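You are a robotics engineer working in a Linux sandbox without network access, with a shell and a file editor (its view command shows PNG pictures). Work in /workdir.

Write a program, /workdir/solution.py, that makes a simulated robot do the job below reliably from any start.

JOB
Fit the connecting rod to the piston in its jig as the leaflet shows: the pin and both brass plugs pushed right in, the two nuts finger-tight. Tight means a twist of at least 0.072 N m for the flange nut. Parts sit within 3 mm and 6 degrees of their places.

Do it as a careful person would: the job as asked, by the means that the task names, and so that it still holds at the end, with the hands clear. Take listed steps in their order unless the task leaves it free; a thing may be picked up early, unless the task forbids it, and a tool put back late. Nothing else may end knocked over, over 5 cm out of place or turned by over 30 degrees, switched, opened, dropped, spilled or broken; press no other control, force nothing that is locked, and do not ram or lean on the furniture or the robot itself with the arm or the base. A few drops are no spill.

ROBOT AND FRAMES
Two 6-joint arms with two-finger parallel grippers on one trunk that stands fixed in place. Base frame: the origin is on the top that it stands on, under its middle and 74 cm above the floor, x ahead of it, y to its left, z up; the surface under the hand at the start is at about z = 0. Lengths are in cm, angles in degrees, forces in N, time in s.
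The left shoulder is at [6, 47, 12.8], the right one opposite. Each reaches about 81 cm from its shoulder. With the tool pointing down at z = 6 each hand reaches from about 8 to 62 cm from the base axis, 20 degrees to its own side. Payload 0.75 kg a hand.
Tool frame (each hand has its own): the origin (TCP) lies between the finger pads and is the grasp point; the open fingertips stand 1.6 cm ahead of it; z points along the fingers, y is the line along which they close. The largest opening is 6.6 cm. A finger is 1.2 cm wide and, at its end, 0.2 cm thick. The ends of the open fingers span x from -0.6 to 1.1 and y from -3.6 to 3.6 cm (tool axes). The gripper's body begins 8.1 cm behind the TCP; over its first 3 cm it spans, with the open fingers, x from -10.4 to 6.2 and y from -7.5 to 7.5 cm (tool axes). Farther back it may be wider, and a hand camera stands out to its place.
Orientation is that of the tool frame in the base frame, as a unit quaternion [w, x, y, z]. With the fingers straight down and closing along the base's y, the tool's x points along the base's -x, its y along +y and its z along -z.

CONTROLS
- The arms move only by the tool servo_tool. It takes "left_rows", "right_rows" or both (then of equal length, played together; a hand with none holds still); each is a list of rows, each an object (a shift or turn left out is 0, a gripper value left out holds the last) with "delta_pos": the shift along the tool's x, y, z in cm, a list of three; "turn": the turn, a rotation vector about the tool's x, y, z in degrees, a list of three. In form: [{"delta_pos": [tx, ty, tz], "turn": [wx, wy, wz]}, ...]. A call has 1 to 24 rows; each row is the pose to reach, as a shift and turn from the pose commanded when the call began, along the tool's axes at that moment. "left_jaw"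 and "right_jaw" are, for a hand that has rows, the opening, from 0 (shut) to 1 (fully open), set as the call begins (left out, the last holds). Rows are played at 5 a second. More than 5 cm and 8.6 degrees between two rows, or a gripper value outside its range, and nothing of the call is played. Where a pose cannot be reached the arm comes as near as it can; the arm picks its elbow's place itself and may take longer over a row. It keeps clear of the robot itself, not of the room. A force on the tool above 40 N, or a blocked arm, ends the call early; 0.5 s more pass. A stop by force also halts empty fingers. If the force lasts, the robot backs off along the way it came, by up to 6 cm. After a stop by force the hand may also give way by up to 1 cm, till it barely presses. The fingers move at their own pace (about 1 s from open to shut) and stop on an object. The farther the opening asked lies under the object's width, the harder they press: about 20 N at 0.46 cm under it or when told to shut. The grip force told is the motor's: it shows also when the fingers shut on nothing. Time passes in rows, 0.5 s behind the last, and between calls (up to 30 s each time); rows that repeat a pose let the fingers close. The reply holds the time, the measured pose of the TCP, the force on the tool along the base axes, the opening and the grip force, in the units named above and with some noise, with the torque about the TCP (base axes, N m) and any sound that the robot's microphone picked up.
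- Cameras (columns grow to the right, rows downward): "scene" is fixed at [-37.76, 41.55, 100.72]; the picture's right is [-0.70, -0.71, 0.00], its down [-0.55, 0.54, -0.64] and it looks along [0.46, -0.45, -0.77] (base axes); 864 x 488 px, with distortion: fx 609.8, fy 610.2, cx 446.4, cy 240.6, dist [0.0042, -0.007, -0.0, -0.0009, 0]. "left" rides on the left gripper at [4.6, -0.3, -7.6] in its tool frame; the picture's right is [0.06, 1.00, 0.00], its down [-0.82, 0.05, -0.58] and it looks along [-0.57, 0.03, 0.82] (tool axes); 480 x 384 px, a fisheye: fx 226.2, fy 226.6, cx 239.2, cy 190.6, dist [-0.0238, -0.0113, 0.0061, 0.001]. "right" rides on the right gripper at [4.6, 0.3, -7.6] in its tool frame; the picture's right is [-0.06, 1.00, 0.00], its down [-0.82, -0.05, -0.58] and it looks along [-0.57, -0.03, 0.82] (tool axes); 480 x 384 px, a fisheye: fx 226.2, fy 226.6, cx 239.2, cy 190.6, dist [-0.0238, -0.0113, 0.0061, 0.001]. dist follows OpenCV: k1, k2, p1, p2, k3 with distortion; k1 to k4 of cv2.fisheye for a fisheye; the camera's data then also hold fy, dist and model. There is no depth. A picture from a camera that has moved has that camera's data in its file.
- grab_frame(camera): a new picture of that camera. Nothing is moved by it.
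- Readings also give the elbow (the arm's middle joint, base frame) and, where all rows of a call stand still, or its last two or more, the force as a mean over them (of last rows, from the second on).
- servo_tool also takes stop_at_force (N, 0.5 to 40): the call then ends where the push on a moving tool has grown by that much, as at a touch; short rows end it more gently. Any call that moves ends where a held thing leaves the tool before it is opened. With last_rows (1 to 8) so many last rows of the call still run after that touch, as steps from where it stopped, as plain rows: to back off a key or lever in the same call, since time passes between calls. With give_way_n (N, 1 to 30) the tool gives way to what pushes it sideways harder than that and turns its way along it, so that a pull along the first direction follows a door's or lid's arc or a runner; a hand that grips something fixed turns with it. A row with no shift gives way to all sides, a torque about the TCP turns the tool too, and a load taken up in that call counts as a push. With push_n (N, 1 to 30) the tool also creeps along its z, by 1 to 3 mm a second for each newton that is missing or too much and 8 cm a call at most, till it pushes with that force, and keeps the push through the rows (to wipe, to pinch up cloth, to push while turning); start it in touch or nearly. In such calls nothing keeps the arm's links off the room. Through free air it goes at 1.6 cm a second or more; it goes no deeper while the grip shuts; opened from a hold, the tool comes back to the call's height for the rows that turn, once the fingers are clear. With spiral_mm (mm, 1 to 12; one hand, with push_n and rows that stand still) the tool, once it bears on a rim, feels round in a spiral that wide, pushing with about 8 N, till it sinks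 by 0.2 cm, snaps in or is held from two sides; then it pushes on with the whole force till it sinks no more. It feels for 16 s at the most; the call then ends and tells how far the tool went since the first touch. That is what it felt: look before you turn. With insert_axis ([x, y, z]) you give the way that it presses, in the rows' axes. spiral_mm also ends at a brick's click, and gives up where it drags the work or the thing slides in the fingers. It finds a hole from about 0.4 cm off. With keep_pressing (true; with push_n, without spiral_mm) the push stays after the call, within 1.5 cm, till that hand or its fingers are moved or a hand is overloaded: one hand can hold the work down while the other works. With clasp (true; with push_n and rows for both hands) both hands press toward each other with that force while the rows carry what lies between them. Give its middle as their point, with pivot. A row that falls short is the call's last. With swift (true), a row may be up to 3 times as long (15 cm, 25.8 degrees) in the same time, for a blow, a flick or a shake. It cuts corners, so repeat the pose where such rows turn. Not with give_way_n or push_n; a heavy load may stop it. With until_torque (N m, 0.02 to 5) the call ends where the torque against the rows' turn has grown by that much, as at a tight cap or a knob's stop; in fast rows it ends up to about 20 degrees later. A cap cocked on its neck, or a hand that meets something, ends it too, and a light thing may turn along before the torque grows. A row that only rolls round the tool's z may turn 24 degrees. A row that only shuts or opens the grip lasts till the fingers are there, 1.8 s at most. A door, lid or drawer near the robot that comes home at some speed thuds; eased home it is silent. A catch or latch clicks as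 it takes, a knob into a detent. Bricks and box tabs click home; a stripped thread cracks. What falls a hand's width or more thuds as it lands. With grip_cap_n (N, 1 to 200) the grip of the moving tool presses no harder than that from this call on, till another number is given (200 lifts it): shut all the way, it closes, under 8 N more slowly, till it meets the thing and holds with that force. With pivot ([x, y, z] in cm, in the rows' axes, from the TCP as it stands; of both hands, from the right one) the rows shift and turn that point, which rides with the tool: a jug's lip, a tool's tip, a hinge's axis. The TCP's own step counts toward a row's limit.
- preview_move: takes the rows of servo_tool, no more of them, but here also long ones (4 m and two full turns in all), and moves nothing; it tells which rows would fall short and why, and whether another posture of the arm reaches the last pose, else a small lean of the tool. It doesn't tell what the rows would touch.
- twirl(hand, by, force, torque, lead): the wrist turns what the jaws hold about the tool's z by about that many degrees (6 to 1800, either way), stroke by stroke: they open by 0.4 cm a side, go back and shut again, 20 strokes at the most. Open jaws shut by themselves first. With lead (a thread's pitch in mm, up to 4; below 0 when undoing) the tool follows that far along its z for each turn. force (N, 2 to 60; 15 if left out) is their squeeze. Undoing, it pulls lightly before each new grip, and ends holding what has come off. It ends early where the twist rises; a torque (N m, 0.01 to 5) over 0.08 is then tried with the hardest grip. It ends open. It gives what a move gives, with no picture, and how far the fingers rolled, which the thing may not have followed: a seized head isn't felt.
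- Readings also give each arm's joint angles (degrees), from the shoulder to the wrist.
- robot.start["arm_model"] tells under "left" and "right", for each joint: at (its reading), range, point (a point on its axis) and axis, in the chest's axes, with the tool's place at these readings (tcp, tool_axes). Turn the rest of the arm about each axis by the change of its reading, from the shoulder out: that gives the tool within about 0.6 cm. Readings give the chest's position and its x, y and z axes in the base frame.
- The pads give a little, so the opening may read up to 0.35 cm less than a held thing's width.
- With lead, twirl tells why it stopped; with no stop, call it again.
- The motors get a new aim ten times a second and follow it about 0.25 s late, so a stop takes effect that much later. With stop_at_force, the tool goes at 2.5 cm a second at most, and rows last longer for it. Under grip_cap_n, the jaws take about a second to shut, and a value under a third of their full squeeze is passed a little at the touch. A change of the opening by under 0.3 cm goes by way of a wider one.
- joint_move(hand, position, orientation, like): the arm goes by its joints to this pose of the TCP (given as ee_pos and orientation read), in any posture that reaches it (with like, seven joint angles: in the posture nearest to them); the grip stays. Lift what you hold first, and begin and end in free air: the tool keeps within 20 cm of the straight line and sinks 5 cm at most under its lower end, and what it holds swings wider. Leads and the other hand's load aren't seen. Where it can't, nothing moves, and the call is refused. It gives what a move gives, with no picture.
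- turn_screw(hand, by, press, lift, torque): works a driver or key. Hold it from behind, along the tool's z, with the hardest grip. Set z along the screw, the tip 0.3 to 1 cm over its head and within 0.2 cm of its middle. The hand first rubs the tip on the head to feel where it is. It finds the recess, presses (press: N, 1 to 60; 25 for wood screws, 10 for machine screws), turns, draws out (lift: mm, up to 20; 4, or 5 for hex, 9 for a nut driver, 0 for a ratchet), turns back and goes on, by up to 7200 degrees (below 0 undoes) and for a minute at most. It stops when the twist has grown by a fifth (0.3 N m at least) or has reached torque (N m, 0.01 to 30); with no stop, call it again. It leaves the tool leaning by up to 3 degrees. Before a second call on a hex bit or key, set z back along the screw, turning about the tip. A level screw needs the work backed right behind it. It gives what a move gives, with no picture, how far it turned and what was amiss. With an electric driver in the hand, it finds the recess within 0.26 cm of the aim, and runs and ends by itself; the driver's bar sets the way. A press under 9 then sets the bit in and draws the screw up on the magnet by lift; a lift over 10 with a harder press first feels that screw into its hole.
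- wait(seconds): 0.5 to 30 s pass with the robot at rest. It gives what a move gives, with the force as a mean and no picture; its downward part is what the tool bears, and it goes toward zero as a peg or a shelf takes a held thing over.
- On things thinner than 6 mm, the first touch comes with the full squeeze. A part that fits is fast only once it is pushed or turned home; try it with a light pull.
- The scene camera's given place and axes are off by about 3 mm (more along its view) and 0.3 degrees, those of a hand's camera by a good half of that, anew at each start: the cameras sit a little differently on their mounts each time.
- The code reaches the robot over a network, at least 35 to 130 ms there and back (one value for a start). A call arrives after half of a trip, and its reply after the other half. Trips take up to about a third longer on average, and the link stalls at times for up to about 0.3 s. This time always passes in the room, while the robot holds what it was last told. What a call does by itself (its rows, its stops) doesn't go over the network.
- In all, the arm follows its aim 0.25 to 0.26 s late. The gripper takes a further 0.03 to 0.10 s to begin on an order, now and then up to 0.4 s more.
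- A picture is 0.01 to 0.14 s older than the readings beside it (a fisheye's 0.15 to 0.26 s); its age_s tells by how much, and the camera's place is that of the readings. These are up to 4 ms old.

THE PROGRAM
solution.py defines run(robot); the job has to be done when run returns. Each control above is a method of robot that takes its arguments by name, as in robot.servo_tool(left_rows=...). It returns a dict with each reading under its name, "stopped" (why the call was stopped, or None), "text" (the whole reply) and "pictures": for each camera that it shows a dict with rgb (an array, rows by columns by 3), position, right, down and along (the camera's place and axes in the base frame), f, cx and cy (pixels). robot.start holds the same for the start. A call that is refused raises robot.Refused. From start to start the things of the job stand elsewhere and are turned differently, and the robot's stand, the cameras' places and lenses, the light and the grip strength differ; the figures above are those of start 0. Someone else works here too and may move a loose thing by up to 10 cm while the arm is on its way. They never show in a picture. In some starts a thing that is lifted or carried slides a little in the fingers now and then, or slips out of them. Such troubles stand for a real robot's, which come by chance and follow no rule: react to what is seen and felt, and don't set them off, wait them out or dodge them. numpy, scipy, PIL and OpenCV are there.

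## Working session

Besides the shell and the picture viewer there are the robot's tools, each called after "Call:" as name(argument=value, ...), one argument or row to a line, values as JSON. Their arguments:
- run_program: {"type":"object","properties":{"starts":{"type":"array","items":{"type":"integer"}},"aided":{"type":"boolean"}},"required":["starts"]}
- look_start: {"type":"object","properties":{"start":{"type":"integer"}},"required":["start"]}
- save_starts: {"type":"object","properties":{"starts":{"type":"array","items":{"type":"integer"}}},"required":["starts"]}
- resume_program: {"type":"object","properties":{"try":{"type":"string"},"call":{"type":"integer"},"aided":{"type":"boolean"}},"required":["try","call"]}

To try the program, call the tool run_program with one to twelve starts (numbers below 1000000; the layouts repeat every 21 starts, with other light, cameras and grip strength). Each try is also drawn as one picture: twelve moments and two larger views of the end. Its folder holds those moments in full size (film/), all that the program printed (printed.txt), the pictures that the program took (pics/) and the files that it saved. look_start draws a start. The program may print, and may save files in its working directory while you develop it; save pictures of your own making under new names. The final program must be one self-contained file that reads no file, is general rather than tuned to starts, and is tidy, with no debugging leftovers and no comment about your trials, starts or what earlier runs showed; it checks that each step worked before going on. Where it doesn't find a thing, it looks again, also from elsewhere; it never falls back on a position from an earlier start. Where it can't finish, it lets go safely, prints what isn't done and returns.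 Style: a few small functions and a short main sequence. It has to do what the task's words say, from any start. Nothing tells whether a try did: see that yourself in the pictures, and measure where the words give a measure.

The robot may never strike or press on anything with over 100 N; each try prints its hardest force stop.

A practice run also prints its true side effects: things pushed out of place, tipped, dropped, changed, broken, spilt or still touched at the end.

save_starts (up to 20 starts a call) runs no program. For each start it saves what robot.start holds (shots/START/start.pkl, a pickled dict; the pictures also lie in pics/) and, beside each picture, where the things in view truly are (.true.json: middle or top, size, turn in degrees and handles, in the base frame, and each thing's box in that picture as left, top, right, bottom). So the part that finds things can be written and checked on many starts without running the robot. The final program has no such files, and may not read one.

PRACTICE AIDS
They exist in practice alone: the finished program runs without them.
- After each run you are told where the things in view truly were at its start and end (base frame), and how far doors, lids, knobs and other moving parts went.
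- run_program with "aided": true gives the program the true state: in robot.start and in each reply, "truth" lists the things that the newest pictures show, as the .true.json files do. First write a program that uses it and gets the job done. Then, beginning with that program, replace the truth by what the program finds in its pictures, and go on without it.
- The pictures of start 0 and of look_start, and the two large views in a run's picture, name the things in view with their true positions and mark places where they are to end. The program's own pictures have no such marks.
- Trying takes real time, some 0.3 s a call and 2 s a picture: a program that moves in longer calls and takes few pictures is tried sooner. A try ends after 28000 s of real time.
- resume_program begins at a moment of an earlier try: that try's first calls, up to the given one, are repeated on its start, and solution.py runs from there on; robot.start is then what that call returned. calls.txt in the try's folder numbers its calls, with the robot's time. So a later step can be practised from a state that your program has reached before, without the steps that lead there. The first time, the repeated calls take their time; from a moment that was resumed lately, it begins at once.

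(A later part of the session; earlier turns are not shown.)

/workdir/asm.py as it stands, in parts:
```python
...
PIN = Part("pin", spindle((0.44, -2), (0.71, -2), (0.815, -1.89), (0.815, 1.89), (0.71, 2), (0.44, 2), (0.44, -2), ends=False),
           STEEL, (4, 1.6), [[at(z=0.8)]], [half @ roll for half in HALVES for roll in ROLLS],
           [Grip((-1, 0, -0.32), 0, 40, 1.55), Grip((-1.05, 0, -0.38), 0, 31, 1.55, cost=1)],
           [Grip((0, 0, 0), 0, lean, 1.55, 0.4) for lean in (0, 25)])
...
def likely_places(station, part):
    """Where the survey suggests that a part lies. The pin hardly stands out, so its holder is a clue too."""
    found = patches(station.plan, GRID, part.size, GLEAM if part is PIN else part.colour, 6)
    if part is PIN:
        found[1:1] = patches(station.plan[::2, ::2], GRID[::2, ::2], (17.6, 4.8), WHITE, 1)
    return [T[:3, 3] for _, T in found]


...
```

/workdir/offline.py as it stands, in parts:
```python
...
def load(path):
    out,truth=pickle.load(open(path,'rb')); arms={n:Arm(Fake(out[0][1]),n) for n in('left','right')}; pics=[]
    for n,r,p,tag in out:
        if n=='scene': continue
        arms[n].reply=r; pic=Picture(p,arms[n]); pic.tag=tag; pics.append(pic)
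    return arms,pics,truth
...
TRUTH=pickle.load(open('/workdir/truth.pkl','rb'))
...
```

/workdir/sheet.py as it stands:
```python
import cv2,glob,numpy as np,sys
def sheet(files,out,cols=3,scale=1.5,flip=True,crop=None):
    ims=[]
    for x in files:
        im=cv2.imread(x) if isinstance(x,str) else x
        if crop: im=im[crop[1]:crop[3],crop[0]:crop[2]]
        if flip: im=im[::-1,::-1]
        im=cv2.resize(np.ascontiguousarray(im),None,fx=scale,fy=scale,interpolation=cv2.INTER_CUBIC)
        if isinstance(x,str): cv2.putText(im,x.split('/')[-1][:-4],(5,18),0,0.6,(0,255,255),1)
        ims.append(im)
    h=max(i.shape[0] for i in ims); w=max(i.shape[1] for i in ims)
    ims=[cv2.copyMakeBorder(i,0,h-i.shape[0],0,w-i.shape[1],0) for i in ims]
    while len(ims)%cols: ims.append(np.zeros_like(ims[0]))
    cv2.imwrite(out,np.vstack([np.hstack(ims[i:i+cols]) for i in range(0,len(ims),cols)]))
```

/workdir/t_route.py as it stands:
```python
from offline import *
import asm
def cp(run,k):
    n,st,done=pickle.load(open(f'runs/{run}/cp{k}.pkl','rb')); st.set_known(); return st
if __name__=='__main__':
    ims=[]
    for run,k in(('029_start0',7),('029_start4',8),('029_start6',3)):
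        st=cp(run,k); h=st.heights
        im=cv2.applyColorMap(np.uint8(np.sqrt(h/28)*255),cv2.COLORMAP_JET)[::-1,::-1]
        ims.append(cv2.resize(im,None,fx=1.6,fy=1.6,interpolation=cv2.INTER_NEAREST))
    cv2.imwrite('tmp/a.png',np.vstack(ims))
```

```bash
cd /workdir && cat > t_like.py <<'E'
from offline import *
import sys
D=pickle.load(open('tmp/plans.pkl','rb'))
class S: pass
for s,start,plan,bench,carved,jig in D[int(sys.argv[1])::2]:
    st=S(); st.plan=plan
    c=np.array([x for x in TRUTH[s] if x['name']=='gudgeon pin'][0]['centre'])
    print(s,start,np.array([abs(p[:2]-c[:2]).max() for p in likely_places(st,PIN)]).round(0),flush=True)
E
(python t_like.py 0 > tmp/l0.txt 2>&1 &); python t_like.py 1; sleep 3; cat tmp/l0.txt
```

```text
1 22 [44.  3. 10. 34. 35. 42.  9.]
3 24 [ 0.  4. 65. 79. 21. 24. 40.]
5 26 [ 0. 12. 42. 62. 80. 25. 41.]
7 28 [80.  4.  0. 29. 38. 66. 66.]
9 30 [ 1. 14. 75. 84. 74. 52. 47.]
11 32 [83.  3. 42. 58. 39.  1. 36.]
13 34 [ 1.  5. 83. 47. 74. 44.  1.]
15 36 [ 0.  4. 63. 62. 29. 82. 47.]
17 38 [ 0.  5. 61. 46. 63. 64. 44.]
19 40 [ 0.  4. 74. 46. 19. 22. 48.]
1 1 [44.  3. 34. 34.  9. 42. 26.]
3 3 [ 0.  4. 79. 65. 44. 21. 39.]
5 5 [ 0. 12. 80. 62. 21. 42. 25.]
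7 7 [ 0.  4. 61. 79. 38. 35. 66.]
9 9 [ 1. 14. 83. 75. 74. 47. 84.]
0 21 [ 0. 12. 41. 38. 51. 52. 38.]
2 23 [ 1.  8. 45. 46. 42. 38. 43.]
4 25 [ 0. 10. 86. 57. 82. 64.  8.]
6 27 [ 0. 10. 34. 44. 42. 65. 56.]
8 29 [82.  5. 61. 57. 83. 63.  0.]
10 31 [ 0.  7. 83. 84. 85. 30. 29.]
12 33 [ 0.  4. 69. 34. 31. 19. 59.]
14 35 [31.  4. 22. 32. 25. 72. 29.]
16 37 [ 0.  9. 65. 67. 28. 23.  1.]
18 39 [ 1.  6. 54. 56. 37. 21. 55.]
0 0 [ 0. 13. 41. 18. 38. 26. 38.]
2 2 [ 0.  8. 46. 45. 42. 36. 51.]
4 4 [ 0. 10. 44. 67. 57.  8. 49.]
6 6 [ 0. 10. 42. 76. 78. 56. 34.]
8 8 [57.  5. 83. 63. 82. 61. 58.]
```

```bash
cd /workdir
cat solution.py; python - <<'E'
import asm,pyflakes
E
python -m pyflakes asm.py 2>&1 | head; free -m
```

```text
import sys; sys.path.insert(0,'/workdir')
from dev import drive
def run(robot): drive(robot)
python3.13: No module named pyflakes
               total        used        free      shared  buff/cache   available
Mem:            3984         405        3274          13         536        3579
Swap:              0           0           0Traceback (most recent call last):
  File "<stdin>", line 1, in <module>
ModuleNotFoundError: No module named 'pyflakes'
```

Call:
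run_program(
  starts=[10,11,12,13,14,15,16,17,18,19],
  aided=true,
)

```text
start 10: the program ran to its end; ended at 1849 s after 924 calls; force stops 0; side effects: none; picture: runs/034_start10/film.png
truly, at the start (base frame, cm): connecting rod middle [33.3, 11.1, 9.0], turned -82.0 degrees; gudgeon pin middle [1.4, 26.6, 0.8], turned 53.0 degrees; pin plug middle [4.9, 18.0, 0.7], turned -3.0 degrees; pin plug middle [3.1, 35.1, 0.7], turned -54.0 degrees; rod shell middle [20.1, -7.4, 0.8], turned -90.0 degrees; setting mandrel middle [14.8, -29.8, 1.7], turned -100.0 degrees; rod cap middle [29.7, -3.4, 1.1], turned -153.0 degrees; flange nut middle [5.8, -15.1, 0.5], turned -134.0 degrees; flange nut middle [14.9, -20.0, 0.5], turned 87.0 degrees; leaflet middle [48.5, -18.6, 13.3], turned -95.0 degrees; rod holder middle [33.3, 11.1, 6.1], turned -82.0 degrees; piston middle [16.0, 5.0, 7.1], turned -90.0 degrees; mandrel holder middle [21.0, -19.0, 1.1], turned -90.0 degrees; nut holder middle [9.0, -24.0, 0.9], turned -90.0 degrees; pin holder middle [8.0, 31.0, 1.1], turned -90.0 degrees
truly, at the end (base frame, cm): connecting rod middle [16.0, 5.0, 13.3], turned 90.0 degrees; pin plug middle [16.0, 2.6, 7.2], turned -90.0 degrees; setting mandrel middle [16.0, 5.1, 17.2], turned -90.0 degrees; rod cap middle [16.0, 5.0, 18.3], turned 90.0 degrees; flange nut middle [18.6, 5.0, 19.9], turned 38.0 degrees; flange nut middle [13.5, 5.0, 19.9], turned 53.0 degrees; pin holder middle [8.0, 31.0, 1.1], turned -90.0 degrees; nut holder middle [9.0, -24.0, 0.9], turned -90.0 degrees; mandrel holder middle [21.0, -19.0, 1.1], turned -90.0 degrees; leaflet middle [48.5, -18.6, 13.3], turned -95.0 degrees; blue bench bin middle [59.0, 52.0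, 3.8], turned -87.0 degrees

start 11: the program ran to its end; ended at 1479 s after 778 calls; force stops 0; side effects: none; picture: runs/034_start11/film.png
truly, at the start (base frame, cm): connecting rod middle [4.4, -18.3, 9.0], turned 79.0 degrees; gudgeon pin middle [34.0, -24.8, 1.2], turned 0.0 degrees; pin plug middle [23.0, -24.4, 0.7], turned -140.0 degrees; pin plug middle [20.9, -38.1, 0.7], turned -24.0 degrees; rod shell middle [13.7, 8.4, 0.8], turned 104.0 degrees; setting mandrel middle [7.0, 10.7, 1.7], turned 118.0 degrees; rod cap middle [32.6, 12.3, 1.1], turned -24.0 degrees; flange nut middle [25.5, 4.8, 0.5], turned -15.0 degrees; flange nut middle [36.1, 26.2, 0.5], turned 150.0 degrees; piston middle [19.0, -5.0, 7.1], turned 90.0 degrees; nut holder middle [26.0, 24.0, 0.9], turned 90.0 degrees; pin holder middle [30.6, -28.2, 1.1], turned 92.0 degrees; mandrel holder middle [14.0, 19.0, 1.1], turned 90.0 degrees; rod holder middle [4.4, -18.3, 6.1], turned 79.0 degrees
truly, at the end (base frame, cm): connecting rod middle [19.0, -5.0, 13.3], turned -90.0 degrees; pin plug middle [19.0, -2.9, 7.2], turned 90.0 degrees; pin plug middle [19.0, -6.7, 7.2], turned -90.0 degrees; setting mandrel middle [19.0, -5.0, 17.2], turned -90.0 degrees; rod cap middle [19.0, -5.0, 18.3], turned 89.0 degrees; flange nut middle [16.4, -5.0, 19.9], turned 135.0 degrees; flange nut middle [21.5, -5.0, 19.9], turned -110.0 degrees; pin holder middle [30.6, -28.2, 1.1], turned 92.0 degrees; nut holder middle [26.0, 24.0, 0.9], turned 90.0 degrees; mandrel holder middle [14.0, 19.0, 1.1], turned 90.0 degrees

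start 12: the program ran to its end; ended at 2163 s after 1075 calls; force stops 0; side effects: none; picture: runs/034_start12/film.png
truly, at the start (base frame, cm): connecting rod middle [33.8, 17.9, 9.0], turned -59.0 degrees; gudgeon pin middle [13.4, 15.0, 1.2], turned -144.0 degrees; pin plug middle [22.1, 10.5, 1.0], turned -106.0 degrees; pin plug middle [12.8, 32.5, 0.7], turned 114.0 degrees; rod shell middle [25.3, -21.4, 1.1], turned -41.0 degrees; setting mandrel middle [14.1, -9.6, 1.7], turned 163.0 degrees; rod cap middle [8.7, -17.0, 1.1], turned 45.0 degrees; flange nut middle [22.8, -12.0, 0.5], turned -174.0 degrees; flange nut middle [9.6, -29.6, 1.7], turned -12.0 degrees; piston middle [16.0, 0.0, 7.1], turned -90.0 degrees; rod holder middle [33.8, 17.9, 6.1], turned -59.0 degrees; leaflet middle [49.6, -22.4, 13.3], turned -107.0 degrees; mandrel holder middle [21.7, -23.9, 1.1], turned -91.0 degrees; pin holder middle [15.4, 19.3, 1.1], turned -60.0 degrees; nut holder middle [7.8, -28.3, 0.9], turned -110.0 degrees
truly, at the end (base frame, cm): connecting rod middle [16.0, 0.0, 13.3], turned 90.0 degrees; pin plug middle [16.0, -2.0, 7.2], turned -90.0 degrees; setting mandrel middle [16.0, 0.0, 17.2], turned 89.0 degrees; rod cap middle [16.0, 0.0, 18.3], turned 89.0 degrees; flange nut middle [13.5, 0.0, 19.9], turned 109.0 degrees; flange nut middle [18.6, 0.0, 19.9], turned 8.0 degrees; mandrel holder middle [21.7, -23.9, 1.1], turned -91.0 degrees; nut holder middle [7.8, -28.3, 0.9], turned -110.0 degrees; leaflet middle [49.6, -22.4, 13.3], turned -107.0 degrees; rod holder middle [33.5, 18.3, 6.1], turned -59.0 degrees; pin holder middle [15.4, 19.3, 1.1], turned -60.0 degrees; blue bench bin middle [59.0, 47.0, 3.8],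 turned -87.0 degrees

start 13: the program ran to its end; ended at 1122 s after 477 calls; force stops 1, the hardest at 46 N; side effects: pn plug1 on the floor; picture: runs/034_start13/film.png
truly, at the start (base frame, cm): connecting rod middle [21.8, 18.3, 9.0], turned -88.0 degrees; gudgeon pin middle [13.4, 29.0, 0.8], turned -104.0 degrees; pin plug middle [7.7, 13.3, 0.7], turned 97.0 degrees; pin plug middle [3.4, 34.5, 0.7], turned 129.0 degrees; rod shell middle [2.7, -32.1, 0.8], turned 68.0 degrees; setting mandrel middle [15.9, -30.0, 1.7], turned 21.0 degrees; rod cap middle [12.1, -16.6, 1.1], turned -42.0 degrees; flange nut middle [-1.0, -27.1, 0.5], turned 152.0 degrees; flange nut middle [14.9, -25.6, 0.5], turned -89.0 degrees; leaflet middle [39.3, -20.7, 13.3], turned -87.0 degrees; mandrel holder middle [21.0, -24.0, 1.1], turned -90.0 degrees; nut holder middle [9.0, -29.0, 0.9], turned -90.0 degrees; blue bench bin middle [59.0, 47.0, 3.8], turned -87.0 degrees; rod holder middle [21.8, 18.3, 6.1], turned -88.0 degrees; pin holder middle [8.0, 26.0, 1.1], turned -90.0 degrees
truly, at the end (base frame, cm): connecting rod middle [16.0, 0.0, 13.3], turned -90.0 degrees; gudgeon pin middle [16.0, -0.6, 7.2], turned -90.0 degrees; rod shell middle [2.7, -32.1, 0.8], turned 68.0 degrees; setting mandrel middle [15.9, -30.0, 1.7], turned 21.0 degrees; rod cap middle [12.1, -16.6, 1.1], turned -42.0 degrees; flange nut middle [-1.0, -27.1, 0.5], turned 152.0 degrees; flange nut middle [14.9, -25.6, 0.5], turned -89.0 degrees; leaflet middle [39.3, -20.7, 13.3], turned -87.0 degrees; mandrel holder middle [21.0, -24.0, 1.1], turned -90.0 degrees; nut holder middle [9.0, -29.0, 0.9], turned -90.0 degrees; rod holder middle [21.7, 18.5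, 6.1], turned -88.0 degrees; pin holder middle [8.0, 25.9, 1.1], turned -91.0 degrees; blue bench bin middle [59.0, 47.0, 3.8], turned -87.0 degrees
Stopped because the plug is not to be found. Not done: plug, rod shell, mandrel, rod cap, nut, nut

start 14: the program ran to its end; ended at 1675 s after 860 calls; force stops 0; side effects: none; picture: runs/034_start14/film.png
truly, at the start (base frame, cm): connecting rod middle [32.5, 9.9, 9.0], turned -92.0 degrees; gudgeon pin middle [23.6, 18.5, 0.8], turned -82.0 degrees; pin plug middle [9.8, 11.0, 0.7], turned 137.0 degrees; pin plug middle [0.0, 32.7, 0.7], turned -145.0 degrees; rod shell middle [15.8, -31.6, 0.8], turned -170.0 degrees; setting mandrel middle [31.0, 1.2, 1.7], turned -177.0 degrees; rod cap middle [11.7, -13.0, 1.1], turned 146.0 degrees; flange nut middle [-3.0, -13.0, 0.5], turned -120.0 degrees; flange nut middle [14.9, -27.3, 0.5], turned 144.0 degrees; leaflet middle [40.8, -30.3, 13.3], turned -82.0 degrees; mandrel holder middle [21.0, -24.0, 1.1], turned -90.0 degrees; nut holder middle [10.3, -23.3, 0.9], turned -111.0 degrees; piston middle [16.0, 0.0, 7.1], turned -90.0 degrees; blue bench bin middle [59.0, 47.0, 3.8], turned -87.0 degrees; pin holder middle [20.1, 18.5, 1.1], turned -76.0 degrees
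truly, at the end (base frame, cm): connecting rod middle [16.0, 0.0, 13.3], turned 90.0 degrees; pin plug middle [16.0, -1.7, 7.2], turned -90.0 degrees; pin plug middle [16.0, 2.2, 7.2], turned 90.0 degrees; rod shell middle [16.0, 0.0, 16.4], turned -90.0 degrees; setting mandrel middle [16.0, 0.0, 17.2], turned -90.0 degrees; rod cap middle [16.0, 0.0, 18.3], turned 90.0 degrees; flange nut middle [13.5, 0.0, 19.9], turned -113.0 degrees; flange nut middle [18.6, 0.0, 19.9], turned 9.0 degrees; leaflet middle [40.8, -30.3, 13.3], turned -82.0 degrees; mandrel holder middle [21.0, -24.0, 1.1], turned -90.0 degrees; pin holder middle [20.0, 18.6, 1.1], turned -76.0 degrees; nut holder middle [10.3, -23.3, 0.9], turned -111.0 degrees; blue bench bin middle [59.0, 47.0, 3.8], turned -87.0 degrees

start 15: the program ran to its end; ended at 1256 s after 646 calls; force stops 0; side effects: none; picture: runs/034_start15/film.png
truly, at the start (base frame, cm): connecting rod middle [0.8, -10.9, 9.0], turned 96.0 degrees; gudgeon pin middle [27.6, -23.2, 0.8], turned -168.0 degrees; pin plug middle [18.2, -16.2, 0.7], turned 5.0 degrees; pin plug middle [17.0, -33.0, 0.7], turned -176.0 degrees; rod shell middle [22.3, 39.0, 0.8], turned 96.0 degrees; setting mandrel middle [29.5, 18.7, 1.7], turned 122.0 degrees; rod cap middle [0.7, 12.0, 1.1], turned 46.0 degrees; flange nut middle [20.3, 15.3, 0.5], turned 86.0 degrees; flange nut middle [14.8, 32.3, 0.5], turned -4.0 degrees; nut holder middle [21.0, 29.0, 0.9], turned 90.0 degrees; mandrel holder middle [9.0, 24.0, 1.1], turned 90.0 degrees; pin holder middle [31.9, -21.2, 1.1], turned 106.0 degrees; piston middle [14.0, 0.0, 7.1], turned 90.0 degrees
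truly, at the end (base frame, cm): connecting rod middle [14.0, 0.0, 13.3], turned -90.0 degrees; pin plug middle [14.0, -2.0, 7.2], turned -89.0 degrees; pin plug middle [14.0, 1.9, 7.2], turned 91.0 degrees; setting mandrel middle [14.0, 0.1, 17.2], turned -90.0 degrees; rod cap middle [14.0, 0.0, 18.3], turned -90.0 degrees; flange nut middle [11.5, 0.0, 19.9], turned 47.0 degrees; flange nut middle [16.6, 0.0, 19.9], turned 47.0 degrees; nut holder middle [21.0, 29.0, 0.9], turned 90.0 degrees; pin holder middle [31.9, -21.2, 1.1], turned 106.0 degrees; mandrel holder middle [9.0, 24.0, 1.1], turned 90.0 degrees

start 16: the program ran to its end; ended at 1358 s after 715 calls; force stops 0; side effects: none; picture: runs/034_start16/film.png
truly, at the start (base frame, cm): connecting rod middle [1.8, -22.3, 9.0], turned 125.0 degrees; gudgeon pin middle [25.5, -33.6, 0.8], turned 62.0 degrees; pin plug middle [32.4, -34.3, 0.7], turned -139.0 degrees; pin plug middle [26.9, -52.7, 0.7], turned 99.0 degrees; rod shell middle [11.0, -5.1, 1.8], turned 125.0 degrees; setting mandrel middle [24.8, 29.4, 1.7], turned -100.0 degrees; rod cap middle [0.8, -9.7, 1.1], turned -34.0 degrees; flange nut middle [26.8, 7.1, 0.5], turned 94.0 degrees; flange nut middle [28.4, 18.9, 0.5], turned 175.0 degrees; pin holder middle [16.6, -27.8, 1.1], turned 108.0 degrees; piston middle [14.0, -10.0, 7.1], turned 90.0 degrees; nut holder middle [21.0, 19.0, 0.9], turned 90.0 degrees; rod holder middle [1.8, -22.3, 6.1], turned 125.0 degrees
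truly, at the end (base frame, cm): connecting rod middle [14.0, -10.0, 13.3], turned 90.0 degrees; pin plug middle [14.0, -11.8, 7.2], turned -90.0 degrees; pin plug middle [14.0, -8.0, 7.2], turned 90.0 degrees; setting mandrel middle [14.0, -10.0, 17.2], turned -90.0 degrees; rod cap middle [14.0, -10.0, 18.3], turned -91.0 degrees; flange nut middle [11.5, -10.0, 19.9], turned -89.0 degrees; flange nut middle [16.6, -10.0, 19.9], turned -169.0 degrees; pin holder middle [16.6, -27.8, 1.1], turned 108.0 degrees; nut holder middle [21.0, 19.0, 0.9], turned 90.0 degrees

start 17: the program ran to its end; ended at 1395 s after 727 calls; force stops 0; side effects: none; picture: runs/034_start17/film.png
truly, at the start (base frame, cm): connecting rod middle [18.0, 17.0, 9.0], turned -90.0 degrees; gudgeon pin middle [2.8, 28.3, 0.8], turned 94.0 degrees; pin plug middle [5.4, 12.1, 0.7], turned -27.0 degrees; pin plug middle [-2.8, 33.4, 0.7], turned -11.0 degrees; rod shell middle [29.2, -11.6, 0.8], turned -142.0 degrees; setting mandrel middle [17.7, -38.3, 1.7], turned -170.0 degrees; rod cap middle [1.2, -16.4, 1.1], turned -54.0 degrees; flange nut middle [-0.6, -34.7, 0.5], turned -92.0 degrees; flange nut middle [3.1, -31.3, 0.5], turned -108.0 degrees; mandrel holder middle [21.0, -24.0, 1.1], turned -90.0 degrees; leaflet middle [53.2, -15.3, 13.3], turned -105.0 degrees; nut holder middle [9.0, -29.0, 0.9], turned -90.0 degrees; blue bench bin middle [59.0, 47.0, 3.8], turned -87.0 degrees; piston middle [16.0, 0.0, 7.1], turned -90.0 degrees; rod holder middle [18.0, 17.0, 6.1], turned -90.0 degrees; pin holder middle [8.0, 26.0, 1.1], turned -90.0 degrees
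truly, at the end (base frame, cm): connecting rod middle [16.0, 0.0, 13.3], turned 90.0 degrees; pin plug middle [16.0, -1.5, 7.2], turned -90.0 degrees; pin plug middle [16.0, 2.2, 7.2], turned 89.0 degrees; setting mandrel middle [16.0, 0.0, 17.2], turned 90.0 degrees; rod cap middle [16.0, 0.0, 18.3], turned 89.0 degrees; flange nut middle [13.4, 0.0, 19.9], turned -73.0 degrees; flange nut middle [18.5, 0.0, 19.9], turned -45.0 degrees; mandrel holder middle [21.0, -24.0, 1.1], turned -90.0 degrees; nut holder middle [9.0, -29.0, 0.9], turned -90.0 degrees; pin holder middle [8.0, 26.0, 1.1], turned -90.0 degrees; rod holder middle [17.9, 17.3, 6.1], turned -90.0 degrees; blue bench bin middle [59.0, 47.0, 3.8], turned -87.0 degrees

start 18: the program ran to its end; ended at 1664 s after 828 calls; force stops 0; side effects: none; picture: runs/034_start18/film.png
truly, at the start (base frame, cm): connecting rod middle [2.5, -21.4, 9.0], turned 67.0 degrees; gudgeon pin middle [28.7, -37.4, 0.8], turned -138.0 degrees; pin plug middle [20.2, -20.9, 0.7], turned -92.0 degrees; pin plug middle [26.1, -46.6, 0.7], turned 14.0 degrees; rod shell middle [16.4, -20.1, 0.8], turned 2.0 degrees; setting mandrel middle [11.8, 24.4, 1.7], turned 180.0 degrees; rod cap middle [31.9, 17.6, 1.1], turned -130.0 degrees; flange nut middle [21.6, 10.4, 0.5], turned -45.0 degrees; flange nut middle [23.1, 7.0, 0.5], turned -96.0 degrees; pin holder middle [22.0, -36.0, 1.1], turned 90.0 degrees; piston middle [14.0, -10.0, 7.1], turned 90.0 degrees; rod holder middle [2.5, -21.4, 6.1], turned 67.0 degrees; nut holder middle [21.0, 19.0, 0.9], turned 90.0 degrees
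truly, at the end (base frame, cm): connecting rod middle [14.0, -10.0, 13.3], turned -90.0 degrees; pin plug middle [14.0, -7.8, 7.2], turned 90.0 degrees; pin plug middle [14.0, -11.7, 7.2], turned -90.0 degrees; setting mandrel middle [14.0, -9.9, 17.2], turned 90.0 degrees; rod cap middle [14.1, -10.0, 18.4], turned 89.0 degrees; flange nut middle [16.5, -10.0, 20.0], turned 132.0 degrees; flange nut middle [11.4, -10.0, 20.0], turned -138.0 degrees; pin holder middle [22.0, -36.0, 1.1], turned 90.0 degrees; nut holder middle [21.0, 19.0, 0.9], turned 90.0 degrees

start 19: the program ran to its end; ended at 969 s after 431 calls; force stops 0; side effects: none; picture: runs/034_start19/film.png
truly, at the start (base frame, cm): connecting rod middle [29.8, 20.0, 9.0], turned -59.0 degrees; gudgeon pin middle [7.9, 19.1, 0.8], turned 93.0 degrees; pin plug middle [3.3, 11.7, 0.7], turned 79.0 degrees; pin plug middle [4.2, 35.4, 0.7], turned 74.0 degrees; rod shell middle [3.8, -13.7, 0.8], turned 121.0 degrees; setting mandrel middle [29.2, -13.1, 1.7], turned 67.0 degrees; rod cap middle [33.1, -27.3, 1.1], turned 49.0 degrees; flange nut middle [1.1, -27.3, 0.5], turned -161.0 degrees; flange nut middle [12.4, -23.9, 1.7], turned 173.0 degrees; mandrel holder middle [21.0, -24.0, 1.1], turned -90.0 degrees; leaflet middle [54.7, -13.5, 13.3], turned -108.0 degrees; blue bench bin middle [59.0, 47.0, 3.8], turned -87.0 degrees; nut holder middle [11.6, -20.9, 0.9], turned -118.0 degrees; piston middle [16.0, 0.0, 7.1], turned -90.0 degrees; rod holder middle [29.8, 20.0, 6.1], turned -59.0 degrees
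truly, at the end (base frame, cm): connecting rod middle [16.0, 0.0, 13.3], turned 90.0 degrees; gudgeon pin middle [16.0, -0.4, 7.2], turned -88.0 degrees; pin plug middle [4.4, 35.8, 0.7], turned 66.0 degrees; rod shell middle [3.8, -13.7, 0.8], turned 121.0 degrees; setting mandrel middle [29.2, -13.1, 1.7], turned 67.0 degrees; rod cap middle [33.1, -27.3, 1.1], turned 49.0 degrees; flange nut middle [1.1, -27.3, 0.5], turned -161.0 degrees; flange nut middle [12.4, -23.9, 1.7], turned 173.0 degrees; mandrel holder middle [21.0, -24.0, 1.1], turned -90.0 degrees; rod holder middle [29.5, 20.4, 6.1], turned -59.0 degrees; nut holder middle [11.6, -20.9, 0.9], turned -118.0 degrees; blue bench bin middle [59.0, 47.0, 3.8], turned -87.0 degrees; pin holder middle [11.7, 18.7, 1.1], turned -87.0 degrees
Stopped because the plug could not be fitted. Not done: plug, rod shell, mandrel, rod cap, nut, nut
```

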